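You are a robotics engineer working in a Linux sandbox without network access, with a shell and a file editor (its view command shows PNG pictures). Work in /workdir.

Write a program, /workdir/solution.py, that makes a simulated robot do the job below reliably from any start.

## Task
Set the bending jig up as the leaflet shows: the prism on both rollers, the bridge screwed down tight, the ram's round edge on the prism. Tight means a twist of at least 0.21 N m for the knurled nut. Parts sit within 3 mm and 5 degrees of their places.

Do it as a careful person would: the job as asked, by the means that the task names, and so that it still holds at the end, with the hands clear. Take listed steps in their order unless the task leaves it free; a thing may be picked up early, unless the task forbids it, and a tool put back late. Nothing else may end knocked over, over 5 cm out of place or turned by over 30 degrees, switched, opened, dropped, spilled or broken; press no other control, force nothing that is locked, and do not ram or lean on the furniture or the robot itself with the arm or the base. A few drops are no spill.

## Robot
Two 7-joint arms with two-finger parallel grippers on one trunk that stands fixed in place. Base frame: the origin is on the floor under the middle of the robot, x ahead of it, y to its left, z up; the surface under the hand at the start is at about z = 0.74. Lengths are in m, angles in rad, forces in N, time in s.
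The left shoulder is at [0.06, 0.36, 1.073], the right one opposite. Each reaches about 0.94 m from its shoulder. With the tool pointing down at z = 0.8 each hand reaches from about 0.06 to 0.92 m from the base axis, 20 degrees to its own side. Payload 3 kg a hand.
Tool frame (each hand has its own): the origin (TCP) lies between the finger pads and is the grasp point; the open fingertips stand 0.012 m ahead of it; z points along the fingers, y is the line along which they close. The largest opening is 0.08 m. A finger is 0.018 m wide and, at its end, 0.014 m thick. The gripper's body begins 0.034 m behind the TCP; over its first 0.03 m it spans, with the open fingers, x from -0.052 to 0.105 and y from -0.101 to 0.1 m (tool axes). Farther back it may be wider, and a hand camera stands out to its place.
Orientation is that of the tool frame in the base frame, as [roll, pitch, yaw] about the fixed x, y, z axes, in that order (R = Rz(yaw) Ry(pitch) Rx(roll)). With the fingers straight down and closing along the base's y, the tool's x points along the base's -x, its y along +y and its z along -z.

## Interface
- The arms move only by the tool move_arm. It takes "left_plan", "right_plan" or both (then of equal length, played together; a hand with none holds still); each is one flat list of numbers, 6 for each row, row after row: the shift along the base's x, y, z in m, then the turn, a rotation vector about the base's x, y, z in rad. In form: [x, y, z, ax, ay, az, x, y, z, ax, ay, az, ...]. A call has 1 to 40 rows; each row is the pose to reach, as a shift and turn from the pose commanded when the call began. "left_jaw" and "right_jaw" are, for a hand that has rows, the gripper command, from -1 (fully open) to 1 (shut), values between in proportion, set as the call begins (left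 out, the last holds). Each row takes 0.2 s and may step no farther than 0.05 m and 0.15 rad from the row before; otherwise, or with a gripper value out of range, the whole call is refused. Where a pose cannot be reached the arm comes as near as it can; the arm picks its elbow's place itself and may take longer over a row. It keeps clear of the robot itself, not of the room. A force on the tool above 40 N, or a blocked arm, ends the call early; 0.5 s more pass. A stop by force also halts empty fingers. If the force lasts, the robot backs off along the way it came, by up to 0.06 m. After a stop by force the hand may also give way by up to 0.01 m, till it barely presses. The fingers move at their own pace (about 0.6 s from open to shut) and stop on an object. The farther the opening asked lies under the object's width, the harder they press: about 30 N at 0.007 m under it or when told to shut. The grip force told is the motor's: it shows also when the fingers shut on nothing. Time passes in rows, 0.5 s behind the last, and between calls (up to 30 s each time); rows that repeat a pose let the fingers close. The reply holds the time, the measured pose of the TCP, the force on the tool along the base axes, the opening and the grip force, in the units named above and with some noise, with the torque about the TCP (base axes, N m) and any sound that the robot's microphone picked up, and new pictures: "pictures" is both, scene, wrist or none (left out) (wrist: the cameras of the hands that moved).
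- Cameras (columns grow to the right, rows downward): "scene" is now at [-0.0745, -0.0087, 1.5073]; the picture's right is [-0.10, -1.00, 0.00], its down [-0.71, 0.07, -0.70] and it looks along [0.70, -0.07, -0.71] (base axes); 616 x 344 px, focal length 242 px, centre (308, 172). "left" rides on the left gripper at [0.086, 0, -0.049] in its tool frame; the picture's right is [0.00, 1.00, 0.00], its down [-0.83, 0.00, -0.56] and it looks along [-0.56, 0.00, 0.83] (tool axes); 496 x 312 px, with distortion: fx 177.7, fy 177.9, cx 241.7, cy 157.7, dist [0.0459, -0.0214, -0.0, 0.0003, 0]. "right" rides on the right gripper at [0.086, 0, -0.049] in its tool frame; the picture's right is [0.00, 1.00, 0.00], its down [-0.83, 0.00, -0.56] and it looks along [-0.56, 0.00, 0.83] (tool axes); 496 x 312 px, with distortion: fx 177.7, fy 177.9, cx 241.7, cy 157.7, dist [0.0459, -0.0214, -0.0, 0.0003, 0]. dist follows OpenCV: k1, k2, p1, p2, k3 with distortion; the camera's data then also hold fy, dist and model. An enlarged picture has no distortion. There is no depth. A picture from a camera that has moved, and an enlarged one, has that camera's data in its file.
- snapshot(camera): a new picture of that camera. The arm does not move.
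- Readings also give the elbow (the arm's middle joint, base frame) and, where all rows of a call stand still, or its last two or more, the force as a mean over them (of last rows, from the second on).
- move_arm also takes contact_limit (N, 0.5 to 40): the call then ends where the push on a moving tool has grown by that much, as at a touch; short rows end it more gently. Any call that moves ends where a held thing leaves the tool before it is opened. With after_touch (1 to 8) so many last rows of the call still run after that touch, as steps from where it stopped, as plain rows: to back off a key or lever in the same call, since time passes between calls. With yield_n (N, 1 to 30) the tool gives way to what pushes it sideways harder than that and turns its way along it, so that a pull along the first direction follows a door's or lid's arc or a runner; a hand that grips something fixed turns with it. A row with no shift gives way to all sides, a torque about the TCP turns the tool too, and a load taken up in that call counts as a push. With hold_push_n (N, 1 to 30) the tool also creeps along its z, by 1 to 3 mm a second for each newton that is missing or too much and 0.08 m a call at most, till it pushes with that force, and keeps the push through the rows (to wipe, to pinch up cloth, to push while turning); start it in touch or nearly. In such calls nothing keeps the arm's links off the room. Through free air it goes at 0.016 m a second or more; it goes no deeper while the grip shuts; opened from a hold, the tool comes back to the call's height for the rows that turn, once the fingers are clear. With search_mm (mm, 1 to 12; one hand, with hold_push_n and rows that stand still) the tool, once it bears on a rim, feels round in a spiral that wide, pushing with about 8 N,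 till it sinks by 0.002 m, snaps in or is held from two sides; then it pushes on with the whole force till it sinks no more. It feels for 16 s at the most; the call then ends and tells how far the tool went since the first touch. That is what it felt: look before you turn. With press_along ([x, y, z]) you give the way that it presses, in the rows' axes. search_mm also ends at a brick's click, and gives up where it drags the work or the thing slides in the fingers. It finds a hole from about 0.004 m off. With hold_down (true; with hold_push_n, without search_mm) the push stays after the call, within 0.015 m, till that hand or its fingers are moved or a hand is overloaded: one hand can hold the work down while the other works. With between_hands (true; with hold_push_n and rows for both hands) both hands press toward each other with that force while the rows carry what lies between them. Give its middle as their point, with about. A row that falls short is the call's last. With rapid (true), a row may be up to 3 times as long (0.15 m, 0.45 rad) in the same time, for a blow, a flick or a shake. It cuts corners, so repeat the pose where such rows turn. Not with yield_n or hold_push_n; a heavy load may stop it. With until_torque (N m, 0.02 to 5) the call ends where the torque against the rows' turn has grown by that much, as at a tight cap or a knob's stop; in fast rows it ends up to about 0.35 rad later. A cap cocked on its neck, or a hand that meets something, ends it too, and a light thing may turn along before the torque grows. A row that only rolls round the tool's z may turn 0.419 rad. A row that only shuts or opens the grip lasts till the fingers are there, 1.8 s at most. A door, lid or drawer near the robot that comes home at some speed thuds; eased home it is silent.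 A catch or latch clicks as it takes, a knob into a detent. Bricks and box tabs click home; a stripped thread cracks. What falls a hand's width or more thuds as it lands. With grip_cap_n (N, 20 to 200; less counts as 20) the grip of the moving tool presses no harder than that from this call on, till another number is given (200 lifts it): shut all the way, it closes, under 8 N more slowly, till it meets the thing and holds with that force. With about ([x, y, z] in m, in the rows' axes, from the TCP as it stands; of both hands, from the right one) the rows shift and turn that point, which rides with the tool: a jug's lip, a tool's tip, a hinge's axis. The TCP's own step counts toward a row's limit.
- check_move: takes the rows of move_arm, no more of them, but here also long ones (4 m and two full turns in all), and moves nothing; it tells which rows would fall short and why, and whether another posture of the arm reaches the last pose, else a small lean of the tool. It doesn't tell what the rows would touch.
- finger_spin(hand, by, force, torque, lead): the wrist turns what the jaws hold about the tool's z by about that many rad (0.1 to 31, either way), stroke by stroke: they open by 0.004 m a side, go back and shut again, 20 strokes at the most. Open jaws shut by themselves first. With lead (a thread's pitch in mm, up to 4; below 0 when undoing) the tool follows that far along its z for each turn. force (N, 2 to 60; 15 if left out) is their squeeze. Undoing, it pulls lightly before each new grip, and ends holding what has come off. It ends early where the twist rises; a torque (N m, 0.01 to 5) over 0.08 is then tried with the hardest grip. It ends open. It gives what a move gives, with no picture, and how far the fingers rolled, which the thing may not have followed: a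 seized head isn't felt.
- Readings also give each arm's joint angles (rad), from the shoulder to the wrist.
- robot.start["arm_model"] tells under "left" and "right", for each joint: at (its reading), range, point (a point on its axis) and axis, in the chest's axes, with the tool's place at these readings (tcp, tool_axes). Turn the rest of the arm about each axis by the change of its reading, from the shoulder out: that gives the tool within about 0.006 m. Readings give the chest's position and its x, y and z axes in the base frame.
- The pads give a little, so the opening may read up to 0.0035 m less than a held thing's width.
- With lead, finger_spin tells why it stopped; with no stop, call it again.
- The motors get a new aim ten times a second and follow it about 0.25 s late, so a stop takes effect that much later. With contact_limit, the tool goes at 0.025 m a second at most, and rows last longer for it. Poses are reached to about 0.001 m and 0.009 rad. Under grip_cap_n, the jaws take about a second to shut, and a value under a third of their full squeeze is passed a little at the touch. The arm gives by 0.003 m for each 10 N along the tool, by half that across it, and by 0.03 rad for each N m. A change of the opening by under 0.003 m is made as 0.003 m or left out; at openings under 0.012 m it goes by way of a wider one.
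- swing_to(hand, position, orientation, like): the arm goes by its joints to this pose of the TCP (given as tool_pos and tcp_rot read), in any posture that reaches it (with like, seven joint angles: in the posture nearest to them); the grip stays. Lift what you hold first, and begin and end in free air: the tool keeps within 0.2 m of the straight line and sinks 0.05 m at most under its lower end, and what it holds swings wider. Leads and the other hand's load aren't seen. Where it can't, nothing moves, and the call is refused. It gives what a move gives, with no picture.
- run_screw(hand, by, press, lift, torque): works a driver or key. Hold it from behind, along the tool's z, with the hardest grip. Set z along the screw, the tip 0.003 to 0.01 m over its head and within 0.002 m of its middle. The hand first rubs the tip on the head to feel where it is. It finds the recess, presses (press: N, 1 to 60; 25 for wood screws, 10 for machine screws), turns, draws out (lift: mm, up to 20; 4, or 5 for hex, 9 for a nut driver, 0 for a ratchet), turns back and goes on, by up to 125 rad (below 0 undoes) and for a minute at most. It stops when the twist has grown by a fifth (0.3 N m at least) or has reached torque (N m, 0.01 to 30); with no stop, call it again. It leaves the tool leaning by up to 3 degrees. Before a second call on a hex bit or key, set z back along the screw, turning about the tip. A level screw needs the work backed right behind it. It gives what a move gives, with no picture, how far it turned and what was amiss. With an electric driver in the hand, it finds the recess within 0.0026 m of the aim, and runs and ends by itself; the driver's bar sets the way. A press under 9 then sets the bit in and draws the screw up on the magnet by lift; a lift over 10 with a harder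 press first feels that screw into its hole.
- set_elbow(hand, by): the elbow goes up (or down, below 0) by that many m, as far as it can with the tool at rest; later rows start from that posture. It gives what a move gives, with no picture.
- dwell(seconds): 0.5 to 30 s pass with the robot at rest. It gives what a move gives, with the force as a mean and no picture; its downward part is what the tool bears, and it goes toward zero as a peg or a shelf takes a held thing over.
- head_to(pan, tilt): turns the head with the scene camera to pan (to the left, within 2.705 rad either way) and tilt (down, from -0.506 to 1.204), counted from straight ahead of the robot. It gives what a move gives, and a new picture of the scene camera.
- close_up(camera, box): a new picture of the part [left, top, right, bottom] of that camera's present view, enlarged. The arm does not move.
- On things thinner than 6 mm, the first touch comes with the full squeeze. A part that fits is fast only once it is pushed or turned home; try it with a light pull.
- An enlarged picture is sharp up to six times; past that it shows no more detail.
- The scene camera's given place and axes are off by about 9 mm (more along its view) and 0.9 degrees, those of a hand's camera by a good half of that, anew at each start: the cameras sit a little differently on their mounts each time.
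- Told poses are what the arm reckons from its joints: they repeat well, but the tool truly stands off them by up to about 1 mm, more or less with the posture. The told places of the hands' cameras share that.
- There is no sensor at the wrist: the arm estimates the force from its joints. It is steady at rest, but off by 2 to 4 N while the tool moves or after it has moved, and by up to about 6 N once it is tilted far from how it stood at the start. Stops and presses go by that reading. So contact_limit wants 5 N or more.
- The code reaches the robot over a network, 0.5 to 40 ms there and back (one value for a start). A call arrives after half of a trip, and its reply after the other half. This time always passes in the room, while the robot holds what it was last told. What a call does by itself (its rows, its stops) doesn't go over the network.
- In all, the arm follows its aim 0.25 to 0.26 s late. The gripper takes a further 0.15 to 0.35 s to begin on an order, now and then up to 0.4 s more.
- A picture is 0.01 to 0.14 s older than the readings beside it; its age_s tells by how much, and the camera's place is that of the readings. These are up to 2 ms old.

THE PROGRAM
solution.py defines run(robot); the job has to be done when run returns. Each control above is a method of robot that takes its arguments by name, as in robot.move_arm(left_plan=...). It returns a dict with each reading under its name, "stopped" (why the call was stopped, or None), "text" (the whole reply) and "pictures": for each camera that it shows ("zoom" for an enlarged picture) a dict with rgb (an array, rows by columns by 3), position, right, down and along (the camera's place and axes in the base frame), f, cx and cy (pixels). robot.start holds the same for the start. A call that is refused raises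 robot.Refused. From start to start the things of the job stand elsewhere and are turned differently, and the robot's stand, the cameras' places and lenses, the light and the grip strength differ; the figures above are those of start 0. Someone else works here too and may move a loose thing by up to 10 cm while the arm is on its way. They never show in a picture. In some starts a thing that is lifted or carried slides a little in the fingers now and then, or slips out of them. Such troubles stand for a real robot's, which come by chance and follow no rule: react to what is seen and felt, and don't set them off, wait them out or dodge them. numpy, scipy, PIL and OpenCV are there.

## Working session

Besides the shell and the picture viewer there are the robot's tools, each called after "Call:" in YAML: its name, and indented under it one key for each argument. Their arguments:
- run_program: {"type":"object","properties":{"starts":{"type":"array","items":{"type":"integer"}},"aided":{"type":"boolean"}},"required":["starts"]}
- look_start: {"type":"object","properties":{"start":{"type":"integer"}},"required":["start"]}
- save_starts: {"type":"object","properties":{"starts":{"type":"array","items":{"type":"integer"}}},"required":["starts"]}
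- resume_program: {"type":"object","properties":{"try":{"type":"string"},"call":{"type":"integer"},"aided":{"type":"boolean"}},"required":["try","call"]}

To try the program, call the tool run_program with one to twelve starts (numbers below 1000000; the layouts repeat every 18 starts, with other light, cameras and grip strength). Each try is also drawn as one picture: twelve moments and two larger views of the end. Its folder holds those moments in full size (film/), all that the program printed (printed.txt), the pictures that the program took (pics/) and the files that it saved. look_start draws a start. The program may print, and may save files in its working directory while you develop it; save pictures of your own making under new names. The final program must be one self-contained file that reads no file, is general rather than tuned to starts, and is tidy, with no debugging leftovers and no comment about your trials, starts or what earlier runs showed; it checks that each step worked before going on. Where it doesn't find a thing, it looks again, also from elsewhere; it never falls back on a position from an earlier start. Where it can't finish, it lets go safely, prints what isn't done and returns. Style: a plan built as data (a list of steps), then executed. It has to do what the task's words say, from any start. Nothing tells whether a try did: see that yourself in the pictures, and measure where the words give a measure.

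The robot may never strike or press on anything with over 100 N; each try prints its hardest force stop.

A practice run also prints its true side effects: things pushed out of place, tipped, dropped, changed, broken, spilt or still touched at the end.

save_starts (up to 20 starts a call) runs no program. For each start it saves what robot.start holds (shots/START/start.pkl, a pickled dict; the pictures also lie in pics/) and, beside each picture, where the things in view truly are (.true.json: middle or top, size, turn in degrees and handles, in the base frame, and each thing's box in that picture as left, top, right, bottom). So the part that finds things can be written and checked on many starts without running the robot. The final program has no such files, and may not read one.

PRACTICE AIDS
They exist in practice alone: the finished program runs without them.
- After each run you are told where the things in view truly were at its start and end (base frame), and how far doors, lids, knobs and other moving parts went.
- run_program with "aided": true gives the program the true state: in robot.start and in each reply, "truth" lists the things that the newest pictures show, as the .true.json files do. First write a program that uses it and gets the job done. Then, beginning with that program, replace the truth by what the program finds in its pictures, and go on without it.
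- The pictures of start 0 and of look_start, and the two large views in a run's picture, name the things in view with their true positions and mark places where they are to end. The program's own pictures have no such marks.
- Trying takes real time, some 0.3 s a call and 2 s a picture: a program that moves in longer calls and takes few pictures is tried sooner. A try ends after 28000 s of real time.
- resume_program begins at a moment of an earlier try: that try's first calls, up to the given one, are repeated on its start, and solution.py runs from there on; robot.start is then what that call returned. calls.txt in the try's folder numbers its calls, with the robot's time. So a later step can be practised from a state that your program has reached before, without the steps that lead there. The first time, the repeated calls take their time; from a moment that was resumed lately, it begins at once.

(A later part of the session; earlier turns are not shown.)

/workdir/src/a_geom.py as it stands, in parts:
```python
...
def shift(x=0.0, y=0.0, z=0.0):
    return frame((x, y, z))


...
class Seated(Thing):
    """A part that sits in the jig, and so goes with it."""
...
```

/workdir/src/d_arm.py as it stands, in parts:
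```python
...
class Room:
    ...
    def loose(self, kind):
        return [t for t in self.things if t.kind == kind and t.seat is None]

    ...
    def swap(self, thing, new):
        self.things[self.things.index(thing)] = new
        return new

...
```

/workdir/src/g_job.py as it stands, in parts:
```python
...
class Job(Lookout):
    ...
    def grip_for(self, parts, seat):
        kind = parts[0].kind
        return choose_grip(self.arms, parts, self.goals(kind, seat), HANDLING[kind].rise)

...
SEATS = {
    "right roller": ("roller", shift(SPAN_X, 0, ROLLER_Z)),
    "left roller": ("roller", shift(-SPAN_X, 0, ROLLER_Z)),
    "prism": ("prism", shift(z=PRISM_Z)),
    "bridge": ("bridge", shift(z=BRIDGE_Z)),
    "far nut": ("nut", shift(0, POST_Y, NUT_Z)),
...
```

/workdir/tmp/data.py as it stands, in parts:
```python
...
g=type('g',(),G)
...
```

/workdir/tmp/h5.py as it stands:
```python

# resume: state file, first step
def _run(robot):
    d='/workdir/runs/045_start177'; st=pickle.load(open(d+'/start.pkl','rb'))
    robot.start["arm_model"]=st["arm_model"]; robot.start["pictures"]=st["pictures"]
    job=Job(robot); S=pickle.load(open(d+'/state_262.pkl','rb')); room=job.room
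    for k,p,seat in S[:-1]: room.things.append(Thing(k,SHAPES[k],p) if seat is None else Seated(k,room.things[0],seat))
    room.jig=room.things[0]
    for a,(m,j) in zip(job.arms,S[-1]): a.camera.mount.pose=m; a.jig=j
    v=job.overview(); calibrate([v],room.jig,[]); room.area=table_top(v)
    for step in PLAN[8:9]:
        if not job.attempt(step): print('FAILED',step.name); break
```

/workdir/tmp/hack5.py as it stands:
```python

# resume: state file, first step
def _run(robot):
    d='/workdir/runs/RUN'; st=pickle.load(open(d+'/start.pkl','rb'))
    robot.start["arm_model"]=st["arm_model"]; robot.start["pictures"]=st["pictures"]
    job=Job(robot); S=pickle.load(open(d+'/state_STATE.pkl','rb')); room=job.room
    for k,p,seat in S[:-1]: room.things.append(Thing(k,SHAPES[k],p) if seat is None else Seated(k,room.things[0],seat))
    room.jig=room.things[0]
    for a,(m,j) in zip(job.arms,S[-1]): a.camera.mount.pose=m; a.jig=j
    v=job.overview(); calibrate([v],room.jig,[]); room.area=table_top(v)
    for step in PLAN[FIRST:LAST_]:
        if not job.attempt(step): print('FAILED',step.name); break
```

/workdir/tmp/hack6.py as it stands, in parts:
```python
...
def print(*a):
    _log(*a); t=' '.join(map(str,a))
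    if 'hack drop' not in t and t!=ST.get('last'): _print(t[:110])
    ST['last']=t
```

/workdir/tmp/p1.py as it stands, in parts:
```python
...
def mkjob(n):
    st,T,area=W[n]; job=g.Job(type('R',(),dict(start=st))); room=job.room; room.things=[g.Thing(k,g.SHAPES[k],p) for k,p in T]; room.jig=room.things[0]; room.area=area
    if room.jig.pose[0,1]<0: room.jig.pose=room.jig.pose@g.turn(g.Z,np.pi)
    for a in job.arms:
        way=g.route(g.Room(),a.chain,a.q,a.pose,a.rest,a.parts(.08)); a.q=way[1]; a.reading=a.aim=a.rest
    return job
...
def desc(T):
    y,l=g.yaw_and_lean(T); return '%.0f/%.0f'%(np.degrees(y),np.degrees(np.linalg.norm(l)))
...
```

```bash
cd /workdir; cat src/b_models.py; cat tmp/p1.py; ls runs/048_start0; tail -60 runs/048_start0/trace.txt | cut -c1-200
```

```text
# ---------------------------------------------------------------- the things of the job
# Each lies in its own frame with z up from its underside. The jig's x runs along the prism, its y along the bridge.

POST_Y, SPAN_X, CHANNEL_Y = 0.048, 0.05, -0.035
ROLLER_Z, PRISM_Z, BRIDGE_Z, NUT_Z, RAM_Z, STUD_Z = 0.0348, 0.0445, 0.1043, 0.1223, 0.0845, 0.14
CAMERA = frame((0.086, 0, -0.0485), rot(-0.5975 * Y) @ rot(np.pi / 2 * Z))


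def rectangle(x, y, z):
    return [(-x, -y, z), (x, -y, z), (x, y, z), (-x, y, z), (-x, -y, z)]


def jig_shape():
    s = Shape().box((-0.095, 0.095), (-0.065, 0.065), (0, 0.016))
    for k in (-1, 1):
        post, x = shift(y=k * POST_Y), k * SPAN_X
        s.round([(0.0089, 0.016), (0.0089, BRIDGE_Z)], post, rims=[1])
        s.round([(0.005, BRIDGE_Z), (0.005, 0.1213)], post, rims=[0])
        s.round([(0.004, 0.1213), (0.004, 0.138), (0.003, STUD_Z)], post, rims=[2])
        s.box((x - 0.004, x + 0.004), (-0.024, 0.024), (0.016, 0.034))
        for j in (-1, 1):
            s.box((x - 0.011, x + 0.011), (j * 0.0308, j * 0.034), (0.016, 0.042))
            s.box((x - 0.011, x + 0.011), (j * 0.024, j * 0.0308), (0.016, 0.034))
            for i in (-1, 1):
                s.box((x + i * 0.0056, x + i * 0.011), (j * 0.024, j * 0.0308), (0.034, 0.042))
        for px, py in ((0.072, 0.024), (0.072, -0.024), (0.084, 0)):
            s.round([(0.003, 0.016), (0.003, 0.0527), (0.0012, 0.0543)], shift(k * px, py), rims=[1])
    return s


def board_shape():
    s = Shape().box((-0.07, 0.07), (-0.075, 0.075), (0, 0.0078))
    for y in (CHANNEL_Y - 0.022, CHANNEL_Y + 0.022):
        s.box((-0.055, 0.055), (y - 0.003, y + 0.003), (0.0078, 0.0157))
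        for x in (-0.038, -0.022, 0.022, 0.038):
            s.box((x - 0.002, x + 0.002), (y - 0.003, y + 0.003), (0.0157, 0.02), drawn=False)
    for x in (-0.03, 0.03):
        s.round([(0.003, 0.0078), (0.003, 0.015)], shift(x, 0.045))
    return s


def roller_shape(sides=True):
    profile = [(0.0045, -0.03), (0.005, -0.0294), (0.005, 0.0294), (0.0045, 0.03)]
    s = Shape().round(profile, shift(z=0.005) @ turn(X, np.pi / 2))
    s.cones *= sides
    return s


def bridge_shape():
    s = Shape().box((-0.016, 0.016), (-0.063, 0.063), (0, 0.018))
    for z in (0, 0.018):
        s.polyline(rectangle(0.008, 0.0226, z)).circle(0.0054, z, shift(y=POST_Y)).circle(0.0054, z, shift(y=-POST_Y))
    return s


def ram_shape():
    nose = [(0.005 * np.cos(a), 0.005 - 0.005 * np.sin(a)) for a in np.linspace(0.2, np.pi / 2, 5)]
    side = [(k * x, z) for x, z in [(0.0068, 0.062), (0.0068, 0.012)] + nose for k in (-1, 1)]
    s = Shape().solid(np.array([(x, y, z) for x, z in side for y in (-0.0218, 0.0218)]))
    return s.round([(0.012, 0.062), (0.012, 0.0743), (0.009, 0.0773)])


def nut_shape():
    s = Shape().round([(0.0138, 0.005), (0.0138, 0.015)]).round([(0.008, 0), (0.008, 0.005)], rims=[0])
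    return s.circle(0.0042, 0.015).circle(0.0042, 0)


SHAPES = {
    "jig": jig_shape(),
    "board": board_shape(),
    "holder": Shape().box((-0.025, 0.025), (-0.04, 0.04), (0, 0.028)).polyline(rectangle(0.008, 0.023, 0.028)),
    "leaflet": Shape().solid(np.vstack([corners((-0.21, 0.21), (-0.094, 0.094), (0,)),
                                        corners((-0.21, 0.21), (0,), (0.265,))])),
    "roller": roller_shape(),
    "prism": Shape().box((-0.08, 0.08), (-0.02, 0.02), (0, 0.04)),
    "bridge": bridge_shape(),
    "nut": nut_shape(),
    "ram": ram_shape(),
}


def body_shape(side):
    """The gripper without its fingers, with the camera and the wrist's plug and lug, in the tool's frame."""
    s = Shape().solid(np.vstack([corners((-0.016, 0.016), (-0.095, 0.095), (-0.034,)),
                                 corners((-0.02, 0.02), (-0.101, 0.101), (-0.04, -0.1))]), False)
    s.box((-0.052, -0.028), (-0.016, 0.016), (-0.081, -0.044), False)
    s.solid(apply(CAMERA, corners((-0.015, 0.015), (-0.014, 0.014), (-0.028, 0.002))), False)
    s.solid(np.vstack([corners((0.025,), (-0.006, 0.006), (-0.104, -0.088)),
                       corners((0.08,), (-0.006, 0.006), (-0.08, -0.064))]), False)
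    s.round([(0.032, -0.11), (0.032, -0.09)], drawn=False).round([(0.045, -0.19), (0.045, -0.11)], drawn=False)
    for lug in (turn(Z, 0), turn(Z, -np.pi / 4)):
        s.solid(apply(lug, corners((-0.024, 0.024), (0, side * 0.097), (-0.145, -0.11))), False)
    return s.box((-0.015, 0.015), (0, -side * 0.104), (-0.128, -0.1), False)


@lru_cache(64)
def finger_shape(gap):
    """Both fingers at an opening; the lines are the dark pads' edges that the hand's camera sees."""
    s, g = Shape(), gap / 2
    for k in (-1, 1):
        inner, root, outer = k * (g + np.array([0.0005, 0.008, 0.0089]))
        s.box((-0.0088, 0.0088), (k * g, k * (g + 0.0142)), (-0.006, 0.012), False)
        s.solid(np.vstack([corners((-0.0088, 0.0088), (root, k * (g + 0.0142)), (-0.006,)),
                           corners((-0.0105, 0.0105), (k * (g + 0.01), k * (g + 0.026)), (-0.023, -0.034))]), False)
        s.polyline([(0.0088, inner, 0.0087), (0.0088, outer, 0.0087), (0.0088, outer, -0.006)])
        s.polyline([(x, y, -0.0061) for x, y in ((0.0088, inner), (0.0088, root), (-0.0088, root), (-0.0088, inner))])
    return s


PALM = Shape().box((-0.016, 0.016), (-0.095, 0.095), (-0.05, -0.034), False)


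class Handling(NamedTuple):
    """How a part is held and put in."""
    holds: list  # points between the pads, each with the line along which they close and the part's width there
    makeshifts: list  # more of them, only good for moving it on the table
    presses: list  # points over which fingertips may bear on it to slide it
    alike: list  # the turns that leave the part as it was
    back: float  # how far the tool's origin stays behind the point that is held
    entry: float  # how high over its seat it is clear of the jig
    release: float = 0.0  # how high over its seat it is let go
    press: float = 0.004  # how much farther the hand goes to feel it bear
    rest: float = 0.0  # how high over its seat it then stays

    @property
    def rise(self):
        return self.entry - self.release + 0.012


def spins(axis, step, through=(0, 0, 0)):
    return np.array([frame(through) @ turn(axis, a) @ inv(frame(through)) for a in deg(np.arange(0, 360, step))])


def products(first, second):
    return (np.asarray(first)[:, None] @ np.asarray(second)[None]).reshape(-1, 4, 4)


HANDLING = {
    "roller": Handling(holds=[((0, 0, 0.005), T[:3, 0], 0.01) for T in spins(Y, 10)[:18]],
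                       makeshifts=[((x, 0, 0.005), Y, 0.06) for x in (0, -0.006, 0.006)]
                       + [((0, y, 0.005), T[:3, 0], 0.01) for y in (-0.02, 0.02) for T in spins(Y, 20)[:9]],
                       presses=[(0, 0, 0.005)], alike=products(spins(Z, 180), spins(Y, 10, (0, 0, 0.005))),
                       back=0.0085, entry=0.013),
    "prism": Handling(holds=[((x, 0, 0.02), Y, 0.04) for x in (-0.031, 0.031)], makeshifts=[((0, 0, 0.02), Y, 0.04)],
                      presses=corners((0, -0.045, 0.045), (0,), (0.02,)), alike=spins(Z, 180),
                      back=0.008, entry=0.016),
    "bridge": Handling(holds=[((0, y, 0.009), X, 0.032) for y in (0, -0.012, 0.012)],
                       makeshifts=[((0, y, 0.009), X, 0.032) for y in (-0.03, 0.03)],
                       presses=corners((0,), (-0.034, 0.034, -0.056, 0.056), (0.009,)), alike=spins(Z, 180),
                       back=0.007, entry=0.041),
    "nut": Handling(holds=[((0, 0, 0.01), T[:3, 0], 0.0276) for T in spins(Z, 15)[:12]], makeshifts=[],
                    presses=[(0, 0, 0.01)], alike=spins(Z, 15),
                    back=0.005, entry=0.0225, release=0.0082, rest=0.0075),
    "ram": Handling(holds=[((0, 0, 0.0608), Y, 0.0436)], makeshifts=[((0, 0, z), Y, 0.0436) for z in (0.025, 0.042)],
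                    presses=corners((0,), (0, -0.01, 0.01), (0.033,)), alike=spins(Z, 180),
                    back=0.0035, entry=0.044, release=0.0035, press=0.0),
}


TURNS = {"nut": spins(Z, 1), "roller": products(spins(Z, 180), spins(Y, 1, (0, 0, 0.005)))}
THIN = {"bridge": Z, "ram": X}


def on_edge(part):
    """Whether a flat part stands on a narrow side."""
    return part.kind in THIN and abs(part.pose[2, :3] @ THIN[part.kind]) < 0.3


def aligned(kind, pose, like):
    """Of the poses in which a thing looks the same, the one that is turned least from another."""
    poses = pose @ TURNS.get(kind, spins(Z, 180))
    return poses[np.argmax((poses[:, :3, :3] * like[:3, :3]).sum(axis=(1, 2)))]
from data import *
import time
W=pickle.load(open('/workdir/tmp/worlds.pkl','rb'))
def mkjob(n):
    st,T,area=W[n]; job=g.Job(type('R',(),dict(start=st))); room=job.room; room.things=[g.Thing(k,g.SHAPES[k],p) for k,p in T]; room.jig=room.things[0]; room.area=area
    if room.jig.pose[0,1]<0: room.jig.pose=room.jig.pose@g.turn(g.Z,np.pi)
    for a in job.arms:
        way=g.route(g.Room(),a.chain,a.q,a.pose,a.rest,a.parts(.08)); a.q=way[1]; a.reading=a.aim=a.rest
    return job
def world(n): j=mkjob(n); return j.room,j.arms
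def desc(T):
    y,l=g.yaw_and_lean(T); return '%.0f/%.0f'%(np.degrees(y),np.degrees(np.linalg.norm(l)))
def dry(job,full):
    room,arms=job.room,job.arms; out=[]
    def bring_out(p):
        c=g.choose_grip(arms,[p],g.free_poses(room,p),0.05,True) or g.choose_slide(arms,p)
        if c: out.append('%s %s %s %s>%s %s'%('RELAY' if c.width else 'SLIDE',p.kind,c.arm.hand[0],desc(c.grasp),desc(c.goal@c.pose),np.round((c.pose if c.width else c.goal-p.pose)[:3,3]*1000))); p.pose=c.goal
        else: out.append('STUCK %s %s'%(p.kind,np.round(p.middle,3)))
        return bool(c)
    job.bring_out=bring_out; job.make_room(list(g.SEATS.values())); out.append('::')
    for kind,seat in g.SEATS.values():
        for _ in range(3):
            c=job.grip_for(room.loose(kind),seat)
            if c or not bring_out(room.loose(kind)[0]): break
        p=c.part if c else room.loose(kind)[0]
        if full or not c: out.append(kind[:3]+(' %s %s>%s'%(c.arm.hand[0],desc(c.grasp),desc(c.goal@c.pose)) if c else ' NONE'))
        room.swap(p,g.Seated(kind,room.jig,seat))
    return ' | '.join(out)
if __name__=='__main__':
  for n in [int(a) for a in sys.argv[1:]] or range(18):
    t0=time.time(); print(n,dry(mkjob(n),len(sys.argv)>1),'%.0fs'%(time.time()-t0),flush=True)
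calls.txt
film
film.png
pics
pics.pkl
printed.txt
solution.py
start.pkl
state_000.pkl
state_024.pkl
state_047.pkl
state_074.pkl
state_097.pkl
state_1106.pkl
state_1258.pkl
state_129.pkl
state_141.pkl
state_166.pkl
state_211.pkl
state_232.pkl
state_253.pkl
state_276.pkl
state_296.pkl
state_317.pkl
state_344.pkl
state_364.pkl
state_385.pkl
state_408.pkl
state_428.pkl
state_451.pkl
state_604.pkl
state_627.pkl
state_650.pkl
state_802.pkl
state_954.pkl
trace.txt
1337 2349 take True gap 43.9 
1337 2349 set_down > 
   [1339 t=2354] STOP stopped in row 14 (right hand): the force on the tool changed by as much as was asked; the
1339 2354  move False {'contact_limit': 8.0} rows 14 at [525.9, -81.1, 755.1] yaw 30 lean 1 short 5.0 mm 0.01 F [-2.   0.8 -2.6] T [-0.39  0.02  0.09] q [ 0.24  0.61  0.26  2.18 -0.38  0.42  0.28] 
1342 2358 set_down done 
1342 2358  choose_push NONE (cpu 23)
1342 2358  choose_push NONE (cpu 33)
1342 2358  choose_push NONE (cpu 26)
1342 2358  choose_push NONE (cpu 40)
1342 2358 nudge False (cpu 122)
1342 2358 choose_grip NONE 
1342 2358 study > 
1345 2391  measure True [0.75] ram [528.6, -78.2, 749.7] yaw -150 tilt 84 err [-0.4, -0.2, -0.3] tilt 84 
1348 2395  measure True [0.88] ram [528.6, -78.6, 749.6] yaw -150 tilt 84 err [-0.4, -0.6, -0.4] tilt 84 
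1348 2395 study done 
1348 2395 choose_grip NONE 
1348 2395 choose_grip right [525.8, -80.2, 755.5] yaw 30 lean 1 > [525.2, -81.6, 755.5] yaw 30 lean 1 op 64 rough 
1351 2399  measure True [0.87, 0.74] ram [528.8, -78.5, 749.6] yaw -150 tilt 84 err [-0.2, -0.5, -0.4] tilt 84 
1351 2399 hover True 
1354 2405  measure True [0.86] ram [529.4, -78.2, 749.6] yaw -150 tilt 84 err [0.4, -0.2, -0.4] tilt 84 
1358 2410  measure_load [0.86] [-42.3, 0.0, 9.1, 132.4, 0.0, 121.5] err [1.2, -0.3, -0.3] tilt 84 
1358 2410 take True gap 43.9 
1358 2410 set_down > 
   [1360 t=2415] STOP stopped in row 14 (right hand): the force on the tool changed by as much as was asked; the
1360 2415  move False {'contact_limit': 8.0} rows 14 at [525.0, -80.2, 755.1] yaw 30 lean 1 short 4.9 mm 0.01 F [-1.4 -0.3 -3. ] T [0.07 0.14 0.18] q [ 0.26  0.6   0.25  2.18 -0.36  0.42  0.27] 
1363 2420 set_down done 
1363 2420 choose_grip NONE 
1363 2420 study > 
1366 2423  measure True [0.73] ram [527.6, -77.8, 749.7] yaw -150 tilt 84 err [-0.4, 0.2, -0.3] tilt 84 
1369 2426  measure True [0.87] ram [527.8, -78.1, 749.6] yaw -150 tilt 84 err [-0.2, -0.1, -0.4] tilt 84 
1369 2426 study done 
1369 2426 choose_grip NONE 
1369 2426 choose_grip right [525.0, -79.7, 755.5] yaw 30 lean 1 > [525.2, -81.6, 755.5] yaw 30 lean 1 op 64 rough 
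1372 2431  measure True [0.85, 0.76] ram [528.0, -78.1, 749.7] yaw -150 tilt 84 err [0.0, -0.1, -0.3] tilt 84 
1372 2431 hover True 
1375 2436  measure True [0.89] ram [528.6, -78.1, 749.6] yaw -150 tilt 84 err [0.6, -0.1, -0.4] tilt 84 
1379 2441  measure_load [0.84] [-42.1, 0.0, 9.1, 132.8, -0.0, 121.1] err [1.4, -0.3, -0.5] tilt 84 
1379 2441 take True gap 43.9 
1379 2441 set_down > 
   [1381 t=2446] STOP stopped in row 14 (right hand): the force on the tool changed by as much as was asked; the
1381 2446  move False {'contact_limit': 8.0} rows 14 at [525.8, -81.1, 755.1] yaw 30 lean 1 short 5.0 mm 0.01 F [-2.1  1.1 -1.6] T [-0.01 -0.21  0.02] q [ 0.27  0.6   0.23  2.19 -0.34  0.4   0.26] 
1384 2451 set_down done 
1384 2451 choose_grip NONE 
1384 2451 study > 
1387 2453  measure True [0.74] ram [528.0, -78.5, 749.7] yaw -150 tilt 84 err [0.0, 0.5, -0.3] tilt 84 
1390 2457  measure True [0.87] ram [528.2, -78.8, 749.6] yaw -150 tilt 84 err [0.2, 0.2, -0.4] tilt 84 
1390 2457 study done 
1390 2457 choose_grip NONE 
1390 2457 choose_grip right [525.4, -80.4, 755.5] yaw 30 lean 1 > [525.2, -81.6, 755.5] yaw 30 lean 1 op 64 rough 
1393 2461  measure True [0.85, 0.74] ram [528.3, -78.7, 749.6] yaw -150 tilt 84 err [0.3, 0.3, -0.4] tilt 84 
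1393 2461 hover True 
1396 2467  measure True [0.77, 0.79, 0.9] ram [528.6, -78.6, 749.6] yaw -148 tilt 84 err [0.6, 0.4, -0.4] tilt 84 
1400 2473  measure_load [0.86] [-42.4, -0.2, 8.9, 132.5, 0.5, 121.6] err [0.7, 0.2, -0.6] tilt 85 
1400 2473 take True gap 43.9 
1400 2473 set_down > 
   [1402 t=2478] STOP stopped in row 14 (right hand): the force on the tool changed by as much as was asked; the
1402 2478  move False {'contact_limit': 8.0} rows 14 at [525.7, -80.8, 754.9] yaw 30 lean 1 short 4.9 mm 0.01 F [-2.6  0.6 -1.4] T [-0.01 -0.23  0.08] q [ 0.28  0.6   0.23  2.18 -0.33  0.4   0.24] 
1405 2482 set_down done 
stand the ram on the prism: the ram can't be taken where it lies
Not done: stand the ram on the prism; take the hands clear
```

```bash
cd /workdir/tmp; cat > p2.py <<'EOF'
from p1 import *
for n in [int(a) for a in sys.argv[1:]]:
    out=[]
    for dz in (0,0.0015,0.003,0.0075):
        job=mkjob(n); room=job.room
        for kind,seat in list(g.SEATS.values())[:-1]:
            room.swap(room.loose(kind)[0],g.Seated(kind,room.jig,g.shift(z=dz*(kind=='nut'))@seat))
        p=room.loose('ram')[0]
        c=job.grip_for([p],g.SEATS['ram'][1])
        out.append('%.1f: %s'%(dz*1000,'%s %s>%s'%(c.arm.hand[0],desc(c.grasp),desc(c.goal@c.pose)) if c else 'NONE'))
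    print(n,' | '.join(out),flush=True)
EOF
export OMP_NUM_THREADS=1; (python3 p2.py 0 1 2 3 4 5 6 7 8 > p2a.txt &) ; python3 p2.py 9 10 11 12 13 14 15 16 17 > p2b.txt; sleep 5; cat p2a.txt p2b.txt
```

```text
0 0.0: r 113/0>-90/85 | 1.5: r 113/5>-90/90 | 3.0: NONE | 7.5: NONE
1 0.0: r 61/0>-90/85 | 1.5: r 61/5>-90/90 | 3.0: NONE | 7.5: NONE
2 0.0: r 23/0>-90/85 | 1.5: r 23/5>-90/90 | 3.0: NONE | 7.5: NONE
3 0.0: r 179/0>-90/85 | 1.5: r 179/5>-90/90 | 3.0: NONE | 7.5: NONE
4 0.0: NONE | 1.5: NONE | 3.0: NONE | 7.5: NONE
5 0.0: r 143/0>-90/85 | 1.5: r 143/5>-90/90 | 3.0: NONE | 7.5: NONE
6 0.0: r -53/5>-90/90 | 1.5: r -53/5>-90/90 | 3.0: NONE | 7.5: NONE
7 0.0: NONE | 1.5: NONE | 3.0: NONE | 7.5: NONE
8 0.0: l -120/10>90/95 | 1.5: NONE | 3.0: NONE | 7.5: NONE
9 0.0: r 135/0>-90/85 | 1.5: r 135/5>-90/90 | 3.0: NONE | 7.5: NONE
10 0.0: r -83/0>-90/85 | 1.5: r -83/5>-90/90 | 3.0: NONE | 7.5: NONE
11 0.0: r 142/0>-90/85 | 1.5: r 142/5>-90/90 | 3.0: NONE | 7.5: NONE
12 0.0: NONE | 1.5: NONE | 3.0: NONE | 7.5: NONE
13 0.0: r 1/0>90/85 | 1.5: r 1/5>-90/90 | 3.0: NONE | 7.5: NONE
14 0.0: r 53/0>-90/85 | 1.5: r 53/5>-90/90 | 3.0: NONE | 7.5: NONE
15 0.0: r 166/0>-90/85 | 1.5: NONE | 3.0: NONE | 7.5: NONE
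16 0.0: r 82/0>-90/85 | 1.5: r 82/5>-90/90 | 3.0: NONE | 7.5: NONE
17 0.0: r 60/0>-89/85 | 1.5: r 60/5>-89/90 | 3.0: NONE | 7.5: NONE
```

```bash
cd /workdir; cat runs/048_start10/printed.txt | head -30; grep -n "HACK" runs/048_start10/trace.txt | cut -c1-160; awk '/HACK bridge/{f=1} f' runs/048_start10/trace.txt | grep -v "force on the tool" | cut -c1-190 | head -90
```

```text
set the bridge on the posts: the bridge can't be taken where it lies
Not done: set the bridge on the posts; set a nut on the far post; set a nut on the near post; stand the ram on
37:  36   95  move False HACK roller at [644.0, 286.2, 821.9] yaw -13 lean 0
60:  58  139   move False HACK roller at [643.0, 286.2, 864.5] yaw -12 lean 0
101: 103  211   move False HACK roller at [641.0, 152.0, 839.1] yaw -8 lean 0
159: 173  329   move False HACK prism at [517.6, -179.0, 940.0] yaw 76 lean 0
178: 193  366  move False HACK prism at [512.9, -183.5, 838.0] yaw 75 lean 0
215: 238  442   move False HACK bridge at [627.3, -111.3, 914.1] yaw -6 lean 25
 238  442   move False HACK bridge at [627.3, -111.3, 914.1] yaw -6 lean 25
set the bridge on the posts: the right arm stopped on its way (hack drop)
 238  442 recover > 
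   [241 t=449] ELBOW right [-0.0391, -0.4879, 1.3569] move
 244  452  relax [-0.349 -0.429 -0.023  2.653 -0.014  0.92  -0.36 ] wanted [-0.36 -0.43 -0.01  2.65 -0.    0.92 -0.37] 
 245  452  check_jig [0.64] jig [658.4, -9.3, 810.0] yaw -90 tilt 0 err [0.4, 0.7, 0.0] tilt 0 
 249  452  survey 
      board [674.0, 249.0, 750.0] yaw -103 tilt 0 err [1.0, -1.0, 0.0] tilt 0
      holder [691.6, -299.4, 754.0] yaw 90 tilt 0 err [-1.4, 0.6, 0.0] tilt 0
      bridge [613.0, -120.2, 756.0] yaw 84 tilt 90 err [1.0, -1.2, 0.0] tilt 90
      ram [666.0, -412.6, 749.7] yaw 95 tilt 84 err [-2.0, 0.4, -0.3] tilt 84
      nut [464.5, 265.5, 747.5] yaw 0 tilt 0 err [2.5, 1.5, 0.5] tilt 0
      nut [711.7, 118.8, 747.5] yaw 0 tilt 0 err [-0.3, -0.2, 0.5] tilt 0 (cpu 12)
 249  452 recover done (cpu 14)
 249  452 ===== set the bridge on the posts
 249  452 choose_grip NONE 
 249  452 study > 
 252  471  measure True [1.0] bridge [612.4, -119.4, 756.0] yaw 90 tilt 90 err [0.4, -0.4, 0.0] tilt 90 
 255  474  measure True [0.97, 0.93] bridge [612.5, -119.2, 756.2] yaw 112 tilt 90 err [0.5, -0.2, 0.2] tilt 90 
 255  474 study done 
 255  474 choose_grip NONE 
 255  474  choose_push right [614.9, -90.0, 776.2] yaw 30 lean 35 by [-0.004 -0.05   0.009] 
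 256  479  push > 
 263  489   measure True [0.95] bridge [608.0, -159.4, 756.1] yaw -15 tilt 90 err [1.0, -0.4, 0.1] tilt 90 
 263  489  push done 
 263  489 nudge True 
 263  489 choose_grip NONE 
 263  489  choose_push right [615.3, -131.4, 773.2] yaw 15 lean 0 by [-0.013 -0.048  0.009] 
 264  492  push > 
 271  503   measure True [0.9] bridge [597.1, -202.7, 758.3] yaw 102 tilt 86 err [0.1, 0.3, 2.3] tilt 90 
 271  503  push done 
 271  503 nudge True 
 271  503 choose_grip NONE 
 271  503  choose_push right [590.7, -232.1, 777.6] yaw 15 lean 0 by [0.011 0.049 0.009] 
 272  505  push > 
 279  516   measure True [0.98] bridge [603.9, -172.4, 756.1] yaw 151 tilt 90 err [0.9, -0.4, 0.1] tilt 90 
 279  516  push done 
 279  516 nudge True 
 279  516 choose_grip NONE 
 279  516  choose_push right [608.1, -143.7, 773.1] yaw 15 lean 0 by [-0.007 -0.049  0.009] 
 280  518  push > 
 287  529   measure True [0.98] bridge [600.2, -216.5, 756.0] yaw 180 tilt 90 err [1.2, 0.5, 0.0] tilt 90 
 287  529  push done 
 287  529 nudge True 
 287  529 choose_grip NONE 
 287  529  choose_push right [600.5, -245.5, 773.1] yaw 15 lean 0 by [-0.001  0.05   0.009] 
 288  530  push > 
 295  541   measure True [0.9] bridge [597.6, -173.1, 756.0] yaw 119 tilt 90 err [0.6, -0.1, 0.0] tilt 90 
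 295  541  push done 
 295  541 nudge True 
 295  541 choose_grip NONE 
 295  541  choose_push right [591.1, -144.8, 773.1] yaw 15 lean 0 by [ 0.011 -0.049  0.009] 
 296  543  push > 
 303  554   measure True [0.9] bridge [607.9, -215.0, 756.0] yaw -141 tilt 90 err [-0.1, 0.0, 0.0] tilt 90 
 303  554  push done 
 303  554 nudge True 
 303  554 choose_grip NONE 
 303  554  choose_push right [615.6, -242.9, 773.1] yaw 15 lean 0 by [-0.013  0.048  0.009] 
 304  556  push > 
 311  567   measure True [0.89] bridge [596.9, -172.7, 756.0] yaw 98 tilt 90 err [0.9, 0.3, 0.0] tilt 90 
 311  567  push done 
 311  567 nudge True 
 311  567  choose_push right [589.2, -144.7, 773.0] yaw 15 lean 0 by [ 0.013 -0.048  0.009] 
 312  569  push > 
 319  580   measure True [0.92] bridge [608.8, -214.5, 756.0] yaw 124 tilt 90 err [0.8, -0.5, 0.0] tilt 90 
 319  580  push done 
 319  580 nudge True 
 319  580 choose_grip NONE 
 319  580  choose_push right [616.5, -242.4, 773.0] yaw 15 lean 0 by [-0.013  0.048  0.009] 
 320  582  push > 
 327  592   measure True [0.89] bridge [597.5, -172.1, 756.0] yaw 110 tilt 90 err [0.5, -0.1, 0.0] tilt 90 
 327  592  push done 
 327  592 nudge True 
 327  592 choose_grip NONE 
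 327  592  choose_push right [589.8, -144.1, 773.0] yaw 15 lean 0 by [ 0.013 -0.048  0.009] 
 328  594  push > 
 335  605   measure True [0.9] bridge [608.9, -213.2, 756.0] yaw 180 tilt 90 err [0.9, -0.2, 0.0] tilt 90 
 335  605  push done 
 335  605 nudge True 
 335  605 choose_grip NONE 
 335  605  choose_push right [616.6, -241.2, 773.1] yaw 15 lean 0 by [-0.013  0.048  0.009] 
 336  607  push > 
 343  618   measure True [0.88] bridge [598.1, -171.0, 756.1] yaw 139 tilt 90 err [1.1, -0.0, 0.1] tilt 90 
 343  618  push done 
 343  618 nudge True 
 343  618 choose_grip NONE 
 343  618  choose_push right [590.5, -143.0, 773.1] yaw 15 lean 0 by [ 0.013 -0.048  0.009] 
 344  620  push > 
 351  630   measure True [0.92] bridge [610.2, -212.7, 756.1] yaw -175 tilt 90 err [0.2, 0.3, 0.1] tilt 90 
 351  630  push done 
```

```bash
cd /workdir; cat src/f_look.py; cat tmp/rp.py
```

```text
# ---------------------------------------------------------------- knowing where things are

COUNTS = {"jig": 1, "leaflet": 1, "board": 1, "holder": 1, "prism": 1, "bridge": 1, "ram": 1, "nut": 2, "roller": 2}
SMALL = ("ram", "nut", "roller")
SURE = dict.fromkeys(COUNTS, 1.15) | {"leaflet": 0.85}
STEADY, ANY_WAY = (0.003, 0.003, 0.001, 0.01, 0.01, 0.08), (0.005, 0.005, 0.007, 0.25, 0.25, 0.2)
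ASTRAY = np.array([0.0025, 0.0025, 0.0015, 0.005, 0.005, 0.01])  # how far an arm's reckoning changes with its posture


def viewpoint(arm, point, yaw, z):
    """A pose of the tool at a height, from which its camera looks at a point."""
    for pitch in deg([0, 10, 20]):
        tool = tool_pose((0, 0, 0), yaw, -pitch * Y)
        way, eye = (tool @ CAMERA)[:3, 2:].T
        tool = frame(point - eye - way * (point[2] - z - eye[2]) / way[2]) @ tool
        if arm.chain.span(tool) < 0.7:
            break
    return tool


def misfit(thing, pose):
    """The distance and the angle between a part and a pose, leaving aside turns that don't change it."""
    return np.linalg.norm(thing.middle - thing.at(pose).middle), apart(aligned(thing.kind, thing.pose, pose), pose)[1]


class Lookout:
    """Keeps the room's things in step with what the cameras show."""

    def __init__(self, robot):
        self.room, self.scene = Room(), Camera(robot, "scene")
        self.arms = [Arm(robot, hand, self.room) for hand in HANDS]
        self.phantoms = {kind: [] for kind in COUNTS}  # places where a closer look showed no such thing

    def use(self, arm):
        """Leaves the table to one arm, with the jig where that arm reckons it to stand."""
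        for other in self.arms:
            if other is not arm:
                other.park()
        if arm is not None and arm.jig is not None:
            self.room.jig.pose = arm.jig

    def goes_to(self, arm, pose):
        """Takes an open hand to a pose, if it has a way there."""
        way = route(self.room, arm.chain, arm.q, arm.pose, pose, arm.parts(0.08))
        if way:
            self.use(arm)
            arm.travel(pose, 0.08)
        return bool(way)

    def views_from(self, arm, poses):
        return (arm.look() for pose in poses if self.goes_to(arm, pose))

    def overview(self):
        self.use(None)
        return self.scene.take(corners((0.36, 1.0), (-0.5, 0.5), (LEVEL,)))

    def other_views(self):
        yield self.scene.take()
        for arm in self.arms:
            stops = ((0.4, 0.35, 0), (0.6, 0.35, 0), (0.62, 0.18, -50), (0.6, 0.05, 30), (0.4, 0.05, 0))
            yield from self.views_from(arm, [tool_pose((x, arm.side * y, LEVEL + 0.24), deg(arm.side * yaw))
                                             for x, y, yaw in stops])

    def missing(self, kinds):
        return [kind for kind in kinds if sum(t.kind == kind for t in self.room.things) < COUNTS[kind]]

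    def survey(self, kinds):
        """Finds the things of some kinds anew: from above, and then from elsewhere."""
        first, room = self.overview(), self.room
        before = [t for t in room.things if t.kind in kinds and t.seat is None and not t.aloft]
        room.things, room.area = [t for t in room.things if t not in before], table_top(first)
        for view in itertools.chain([first], self.other_views()):
            for kind in self.missing(kinds):
                for thing in self.sightings(view, kind, [t for t in before if t.kind == kind]):
                    room.things += [thing] * (not room.taken(thing))
                    if not self.missing([kind]):
                        break
            if not self.missing(kinds):
                break

    def sightings(self, view, kind, guesses):
        """The things of a kind that a view shows, the likeliest first; small ones have to show enlarged too."""
        for merit, thing in search(view, kind, self.room.things, self.room.area, guesses):
            if kind in SMALL and merit > SURE[kind] - 0.25:
                alike = [guess for guess in guesses if np.linalg.norm(guess.middle - thing.middle) < 0.02]
                closer, area = view.closer(thing.surroundings), around(thing.middle, 0.06)
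                found = search(closer, kind, self.room.things, area, alike + [thing]) + [(0, thing)]
                merit, thing = next(m for m in found if np.linalg.norm(m[1].middle - thing.middle) < 0.03)
            misled = sum(np.linalg.norm(phantom - thing.middle) < 0.02 for phantom in self.phantoms[kind])
            if merit > SURE[kind] + 0.3 * misled:
                yield thing

    def find_things(self):
        """Finds the jig, learns from it how the three cameras sit, and then finds all the rest."""
        room, views = self.room, []
        self.survey(["jig", "leaflet"])
        if not room.loose("jig"):
            raise Trouble("the jig isn't in sight")
        jig = room.jig = room.loose("jig")[0]
        jig.pose = jig.pose @ turn(Z, np.pi * (jig.pose[0, 1] < 0))
        for arm in self.arms:
            arm.jig, arm.camera.mount.pose = None, np.eye(4)
            poses = [viewpoint(arm, jig.place + 0.03 * Z, deg(yaw - 20 * arm.side), LEVEL + 0.21)
                     for yaw in (0, -50, 50)]
            seen = list(self.views_from(arm, poses))
            if len(seen) < 2 or np.median(calibrate(seen, jig, room.besides(jig))) < 0.5:
                raise Trouble(f"the {arm.hand} camera doesn't show the jig well")
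            arm.jig, views = jig.pose, views + seen
        calibrate([self.overview()], jig, [])
        self.survey(list(COUNTS)[1:])
        self.adjust(views)

    def adjust(self, views, skip=None):
        """Fits the things on the table to the views that show them from near by."""
        for thing in self.room.besides(skip):
            near = [view for view in views if view.inside(view.project(thing.hull)).mean() > 0.45
                    and thing.distance(view.pose[None, :3, 3]) < 0.33]
            seen, others = thing.at(thing.pose), self.room.besides(thing)
            if not near or thing.aloft or thing.kind in ("jig", "leaflet"):
                continue
            if max(refine(seen, near, others, ON_TABLE, 3)) > 0.7:
                thing.pose = seen.pose
            elif thing.kind in ("board", "holder", "prism", "bridge"):
                for merit, seen in search(near[0], thing.kind, others, around(thing.middle, 0.2))[:1]:
                    thing.pose = seen.pose if merit > SURE[thing.kind] + 0.2 else thing.pose

    def hidden(self, part, tool):
        """The share of a part's upper half that other things hide from the camera, at a pose of the tool."""
        skin = apply(part.pose, part.shape.skin[::5])
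        eye, upper = (tool @ CAMERA)[:3, 3], skin[skin[:, 2] > part.middle[2]]
        screened = [thing.hides(eye, upper) & (thing.distance(upper) > 0.001) for thing in self.room.besides(part)]
        return np.any(screened, axis=0).mean()

    def locate(self, arm, part):
        """Finds a part anew near where it was, and fits the things round it; one that doesn't show is forgotten."""
        view, others, found = arm.look(), self.room.besides(part), [part]
        if not part.aloft:
            self.adjust([view], part)
            found = [thing for merit, thing in search(view, part.kind, others, around(part.middle, 0.15), [part])
                     if merit > SURE[part.kind] - 0.15 and not self.room.taken(thing, part)]
        if not found:
            self.phantoms[part.kind] += [part.middle] * (not part.checked)
            raise Trouble(f"the {part.kind} isn't where it was")
        seen = min(found, key=lambda thing: np.linalg.norm(thing.middle - part.middle))
        part.views *= bool(np.linalg.norm(seen.middle - part.middle) < 0.008)
        view = arm.look(seen.surroundings)
        closer = search(view, "nut", others, around(seen.middle, 0.03)) if part.kind == "nut" else []
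        levels = [t for _, t in settle(seen, view.pose[:3, 3], others) if abs(t.bottom - seen.bottom) > 0.002]
        guesses = [seen] if part.aloft else [thing for _, thing in closer[:1]] + [seen] + levels
        if not self.measure(part, view, guesses):
            self.room.things = others if part.aloft else self.room.things
            raise Trouble(f"the {part.kind} doesn't show well")

    def study(self, part):
        """Looks at a part from two sides; tells whether a hand got to see it."""
        for arm in sorted(self.arms, key=lambda arm: np.linalg.norm(arm.chain.shoulder - part.middle)):
            ahead, sides = heading(part.middle - arm.chain.shoulder), []
            for yaw, z in itertools.product(deg([-30, 30, 0, -60, 60]), (0.15, 0.19, 0.23)):
                pose = viewpoint(arm, part.middle, ahead + yaw, LEVEL + z)
                if yaw not in sides and self.hidden(part, pose) < 0.4 and self.goes_to(arm, pose):
                    self.locate(arm, part)
                    sides.append(yaw)
                if len(sides) == 2:
                    return True
        return bool(part.views)

    def measure(self, part, view, guesses):
        """Fits a part to a close view and to the last ones, as it lay or else any way; tells whether it's there."""
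        others, fits = self.room.besides(part), []
        series = [(0, part.views[-2:] + [view])] + [(0.05, [view])] * bool(part.views)
        freedoms = (0, STEADY, 3), (0.08, ANY_WAY, 8)
        for (doubt, spread, starts), (alone, views), guess in itertools.product(freedoms, series, guesses):
            seen = part.at(guess.pose)
            support = refine(seen, views, others, spread, starts, widths=CLOSE)
            sunk, way = max(LEVEL - seen.bottom, 0), view.pose[:3, 3] - seen.middle
            if min(support) > 0.5:
                merit = np.mean(support) - doubt - alone - 25 * sunk
                fits.append((merit, frame(way * sunk / way[2]) @ seen.pose, views))
            if min(support) > (0.92 if part.kind == "nut" else 0.85) or max(support) < 0.2:
                break
        if fits:
            _, pose, part.views = max(fits, key=lambda found: found[0])
            part.pose, part.checked = aligned(part.kind, pose, part.pose), True
        return bool(fits)

    def measure_load(self, arm, view):
        """Fits what a hand holds to a view of its camera: as it was held, or else slid and swung ever farther."""
        pinch, fits = view.tool @ shift(z=0.005), []
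        tries = (0.003, 0.15, 1, CLOSE[3:]), (0.003, 0.15, 4, CLOSE), (0.008, 0.45, 12, CLOSE), (0.012, 1.2, 40, CLOSE)
        for n, (slide, swing, starts, widths) in enumerate(tries):
            seen, spread = arm.load.at(view.tool @ arm.load.pose), (slide, 0.0005, slide, 0.02, swing, 0.02)
            support = refine(seen, [view], self.room.things, spread, starts, pinch, widths, least=0)[0]
            fits.append((support - 0.03 * n, seen.pose))
            if max(merit for merit, _ in fits) > (0.8 if n else 0.88):
                break
        merit, pose = max(fits, key=lambda found: found[0])
        if merit < 0.55:
            raise Trouble(f"the {arm.load.kind} doesn't show in the {arm.hand} hand")
        arm.load.pose = inv(view.tool) @ pose

    def measure_jig(self, arm, views, skip=None):
        """Fits the jig to views of a hand's camera, with the help of the bridge and the nuts that are on it."""
        jig, about, fits = self.room.jig, arm.jig @ shift(z=0.06), []
        marks = [thing for thing in self.room.seated("bridge") + self.room.seated("nut") if thing is not skip]
        others = self.room.things + ([arm.load.at(views[0].tool @ arm.load.pose)] if arm.load else [])
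        for doubt, scale, starts, widths in ((0, 1, 4, CLOSE), (0.05, 3, 24, WIDE[:2] + CLOSE[1:])):
            jig.pose = arm.jig
            support = np.mean(refine(jig, views, others, scale * ASTRAY, starts, about, widths, marks, 0))
            fits.append((support - doubt, jig.pose))
            if support > 0.7:
                break
        support, jig.pose = max(fits, key=lambda found: found[0])
        if support < 0.4:
            raise Trouble("the jig doesn't show where it stood")
        if arm.load and arm.load.kind == "nut":  # the bridge has some play on the posts
            refine(jig, views, others, ASTRAY / 5, 1, about, CLOSE[2:])

    def follow_jig(self, before):
        """Takes over, for both arms, how the jig is seen to have moved along the table."""
        change = inv(before) @ self.room.jig.pose
        for arm in self.arms:
            arm.jig = arm.jig @ shift(*change[:2, 3]) @ turn(Z, heading(change[:, 0]))

    def check_jig(self):
        """Looks from above whether the jig has been pushed, with all that sits in it."""
        view, jig, before, fits = self.overview(), self.room.jig, self.arms[-1].jig, []
        marks = [thing for thing in self.room.things if thing.seat is not None]
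        found = search(view, "jig", self.room.loose("leaflet"), around(jig.place, 0.25))
        guesses = [(before, 0.3, 0), (before, 1, 0.1)]
        guesses += [(aligned("jig", seen.pose, before), 1, 0.1) for _, seen in found[:1]]
        for jig.pose, scale, doubt in guesses:
            spread = scale * np.array([0.01, 0.01, 0, 0, 0, 0.15])
            support = refine(jig, [view], self.room.things, spread, 8, None, WIDE, marks, 0)[0]
            fits.append((support - doubt, jig.pose))
        jig.pose = max(fits, key=lambda found: found[0])[1]
        distance, angle = apart(jig.pose, before)
        if distance > 0.004 or angle > deg(2):
            self.follow_jig(before)
        jig.pose = self.arms[-1].jig

    def inspect(self, arm, part):
        """Looks at a part in the jig; tells whether it lies on its seat, and gives it as it is seen."""
        views = [arm.look(), arm.look(part.hull)]
        self.measure_jig(arm, views, part)
        self.follow_jig(arm.jig)
        if part.kind == "roller" and (snagged := self.snagged(part, views[1])):
            return False, snagged
        seen, spread = part.at(part.pose), (0.001, 0.001, 0.004, 0.03, 0.03, 0.03)
        support = refine(seen, views, self.room.besides(part), spread, 4, widths=CLOSE)
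        distance, angle = misfit(seen, part.pose)
        return max(support) > 0.5 and distance < 0.0028 and angle < deg(5), seen

    def snagged(self, roller, view):
        """The roller with one end on a stop of its saddle, if its ends look like that rather than seated."""
        fits, spread = [], (0.0005, 0.0005, 0.0004, 0.006, 0, 0.01)
        for k in (0, -1, 1):
            pose = roller.pose @ shift(0, 0.0022 * k, 0.0036 * abs(k)) @ turn(X, 0.122 * k)
            ends = Thing("roller", roller_shape(sides=False), pose)
            support = refine(ends, [view], self.room.besides(roller), spread, 6, pose, CLOSE[1:], least=0)[0]
            fits.append((support - 0.1 * abs(k), roller.at(ends.pose) if k else None))
        return max(fits, key=lambda found: found[0])[1]

    def follow_nut(self, arm, nut):
        """Sees, from the hand that stands round a nut, where its post is and how far down it has come."""
        seen, view = nut.at(nut.pose), arm.look(nut.surroundings)
        if refine(seen, [view], self.room.besides(nut), (0.002, 0.002, 0.003, 0, 0, 0), 6, widths=CLOSE)[0] > 0.6:
            x, y, z = seen.place - nut.place
            nut.jig.pose, nut.seat = shift(x, y) @ nut.jig.pose, shift(z=z) @ nut.seat
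        if np.linalg.norm((nut.jig.pose - arm.jig)[:2, 3]) > 0.008:
            raise Trouble("the jig has shifted")
# helpers to rebuild views/state from a traced run
from data import *
class Run:
    def __init__(s,name):
        s.d=(glob.glob('/workdir/runs/'+name)+glob.glob('/workdir/runs/'+name+'*'))[0]; s.L=pictures(s.d); s.start=pickle.load(open(s.d+'/start.pkl','rb'))
        R=type('R',(),dict(start=s.start)); s.job=g.Job(R)
    def state(s,n):
        f=[f for f in sorted(glob.glob(s.d+'/state_*.pkl')) if int(f[-7:-4])<n][-1]; S=pickle.load(open(f,'rb')); room=s.job.room; room.things=[]
        for k,p,seat in S[:-1]:
            room.things.append(g.Thing(k,g.SHAPES[k],p) if seat is None else g.Seated(k,room.things[0],seat))
        room.jig=room.things[0] if room.things else None
        for a,(m,j) in zip(s.job.arms,S[-1]): a.camera.mount.pose=m; a.jig=j
        return room
    def view(s,n,gap=None):
        e=s.L[n]
        if e['cam']=='scene': return g.View(e['pic'],s.job.scene.mount)
        a=s.job.arms[g.HANDS.index(e['cam'])]; v=g.View(e['pic'],a.camera.mount); v.tool=v.told@g.inv(g.CAMERA); v.arm=a
        v.hand=[g.Thing('fingers',s,v.tool) for s in (g.finger_shape(gap or 0.08),g.PALM)]; return v
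def show(ims,cols=2,w=744):
    ims=[cv2.resize(i,(w,int(w*0.629)),interpolation=cv2.INTER_AREA) for i in ims]
    while len(ims)%cols: ims.append(ims[0]*0)
    cv2.imwrite('/workdir/tmp/m.png',(np.vstack([np.hstack(ims[i:i+cols]) for i in range(0,len(ims),cols)]))[:,:,::-1])
def ov(v,things,screens=(),text=''):
    im=cv2.resize(v.rgb,None,fx=2,fy=2,interpolation=cv2.INTER_CUBIC)
    for t in things:
        e=g.Edges(v,t,0.001,list(screens)+v.hand,spacing=5)
        if not len(e.points): continue
        w=max(1.2,0.0005/e.scale); wh,wt=e.nearest(e.offsets(),w); ok=(wt>0)&(np.abs(wh)<w)
        for p,o in zip(e.pixels,ok):
            q=(p+.5)*2-.5; cv2.circle(im,(int(q[0]*16),int(q[1]*16)),24,(0,255,0) if o else (255,0,0),-1,cv2.LINE_AA,4)
    cv2.putText(im,str(text),(5,25),0,0.8,(255,255,0),2); return im
def T6(v): v=np.array(v,float); return g.frame(v[:3]/1000,g.rot(np.radians(v[3:])))
```

```bash
cd /workdir; grep -l "nudge True" runs/*/trace.txt; grep -h -B7 "nudge True" runs/0[0-3]*/trace.txt runs/04[0-7]*/trace.txt | grep -E "choose_push|measure|nudge" | cut -c1-160 | head -60; cat tmp/r.sh; ls runs/048_start10/ | grep state; cat dev.sh build.sh
```

```text
runs/048_start10/trace.txt
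runs/048_start11/trace.txt
# r.sh RUN STATE FIRST LAST [hack]
cd /workdir; sed "s/RUN/$1/; s/STATE/$2/; s/FIRST/$3/; s/LAST_/$4/" tmp/hack5.py > tmp/h5.py; sh dev.sh "tmp/h5.py $5"
state_000.pkl
state_025.pkl
state_046.pkl
state_068.pkl
state_091.pkl
state_1009.pkl
state_112.pkl
state_156.pkl
state_182.pkl
state_202.pkl
state_225.pkl
state_249.pkl
state_375.pkl
state_501.pkl
state_627.pkl
state_753.pkl
state_883.pkl
cd /workdir; cat src/[a-y]_*.py tmp/logwrap.py tmp/trace.py $1 > solution.py; python3 -c "import solution"
cd /workdir; cat src/[a-y]_*.py > solution.py; python3 -c "import solution"
```

```bash
cd /workdir; grep -m3 -B12 -A6 "nudge True" runs/048_start11/trace.txt | cut -c1-160 | head -50; cat tmp/hack5.py; cat tmp/ed.py
```

```text
 572 1170 recover done (cpu 11)
 572 1170 ===== set a nut on the near post
 572 1170 choose_grip left [342.6, 110.4, 757.5] yaw 15 lean 3 > [611.5, 38.9, 885.0] yaw -30 lean 25 op 48  
 575 1186  measure True [0.88] nut [348.1, 111.6, 747.5] yaw 14 tilt 180 err [0.1, -0.4, 0.5] tilt 180 
 575 1186 hover False (cpu 8)
 575 1186 choose_grip NONE 
 575 1186 choose_grip NONE (cpu 28)
 575 1186 choose_push NONE 
 575 1186  choose_push left [314.4, 111.6, 756.1] yaw -45 lean 0 by [0.05 0.   0.  ] 
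 576 1221  push > 
 583 1232   measure True [0.91] nut [381.5, 95.3, 747.5] yaw 15 tilt 180 err [-0.5, -0.7, 0.5] tilt 180 
 583 1232  push done (cpu 8)
 583 1232 nudge True (cpu 8)
 583 1232 choose_grip NONE 
 583 1232 choose_grip NONE (cpu 25)
 583 1232 choose_push NONE 
 583 1232  choose_push left [347.9, 95.3, 756.1] yaw -45 lean 0 by [0.05 0.   0.  ] 
 584 1266  push > 
 591 1276   measure True [0.89] nut [415.8, 81.0, 747.5] yaw 14 tilt 180 err [-0.2, -1.0, 0.5] tilt 180 
 591 1276  push done (cpu 9)
 591 1276 nudge True (cpu 9)
 591 1276 choose_grip NONE 
 591 1276 choose_grip NONE (cpu 21)
 591 1276 choose_push NONE 
 591 1276  choose_push left [382.2, 81.0, 756.1] yaw -45 lean 0 by [0.05 0.   0.  ] 
 592 1307  push > 
 599 1318   measure True [0.89] nut [449.0, 65.9, 747.5] yaw 14 tilt 180 err [0.0, -1.1, 0.5] tilt 180 
 599 1318  push done (cpu 9)
 599 1318 nudge True (cpu 9)
 599 1318 choose_grip NONE 
 599 1318 choose_grip left [447.6, 67.4, 756.0] yaw -46 lean 25 > [443.9, 53.3, 759.1] yaw -60 lean 52 op 48 rough 
 602 1330  measure True [0.89, 0.93] nut [448.8, 66.3, 748.3] yaw 14 tilt 180 err [-0.2, -0.7, 1.3] tilt 180 
 602 1330 hover True (cpu 8)
 605 1342  measure True [1.0] nut [449.2, 66.2, 748.2] yaw 14 tilt 180 err [0.2, -0.8, 1.2] tilt 180 
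 609 1347  measure_load [1.0] [-2.0, 0.0, 1.9, 26.2, 15.0, 117.7] err [0.5, -0.6, 0.5] tilt 180 

# resume: state file, first step
def _run(robot):
    d='/workdir/runs/RUN'; st=pickle.load(open(d+'/start.pkl','rb'))
    robot.start["arm_model"]=st["arm_model"]; robot.start["pictures"]=st["pictures"]
    job=Job(robot); S=pickle.load(open(d+'/state_STATE.pkl','rb')); room=job.room
    for k,p,seat in S[:-1]: room.things.append(Thing(k,SHAPES[k],p) if seat is None else Seated(k,room.things[0],seat))
    room.jig=room.things[0]
    for a,(m,j) in zip(job.arms,S[-1]): a.camera.mount.pose=m; a.jig=j
    v=job.overview(); calibrate([v],room.jig,[]); room.area=table_top(v)
    for step in PLAN[FIRST:LAST_]:
        if not job.attempt(step): print('FAILED',step.name); break
def sub(f,a,b,n=1):
    s=open(f).read(); assert s.count(a)>=1,(f,a); open(f,'w').write(s.replace(a,b) if n==0 else s.replace(a,b,n))
A,B,C,D,E,F,G=['/workdir/src/'+x for x in('a_geom.py','b_models.py','c_find.py','d_arm.py','e_choose.py','f_look.py','g_job.py')]
```

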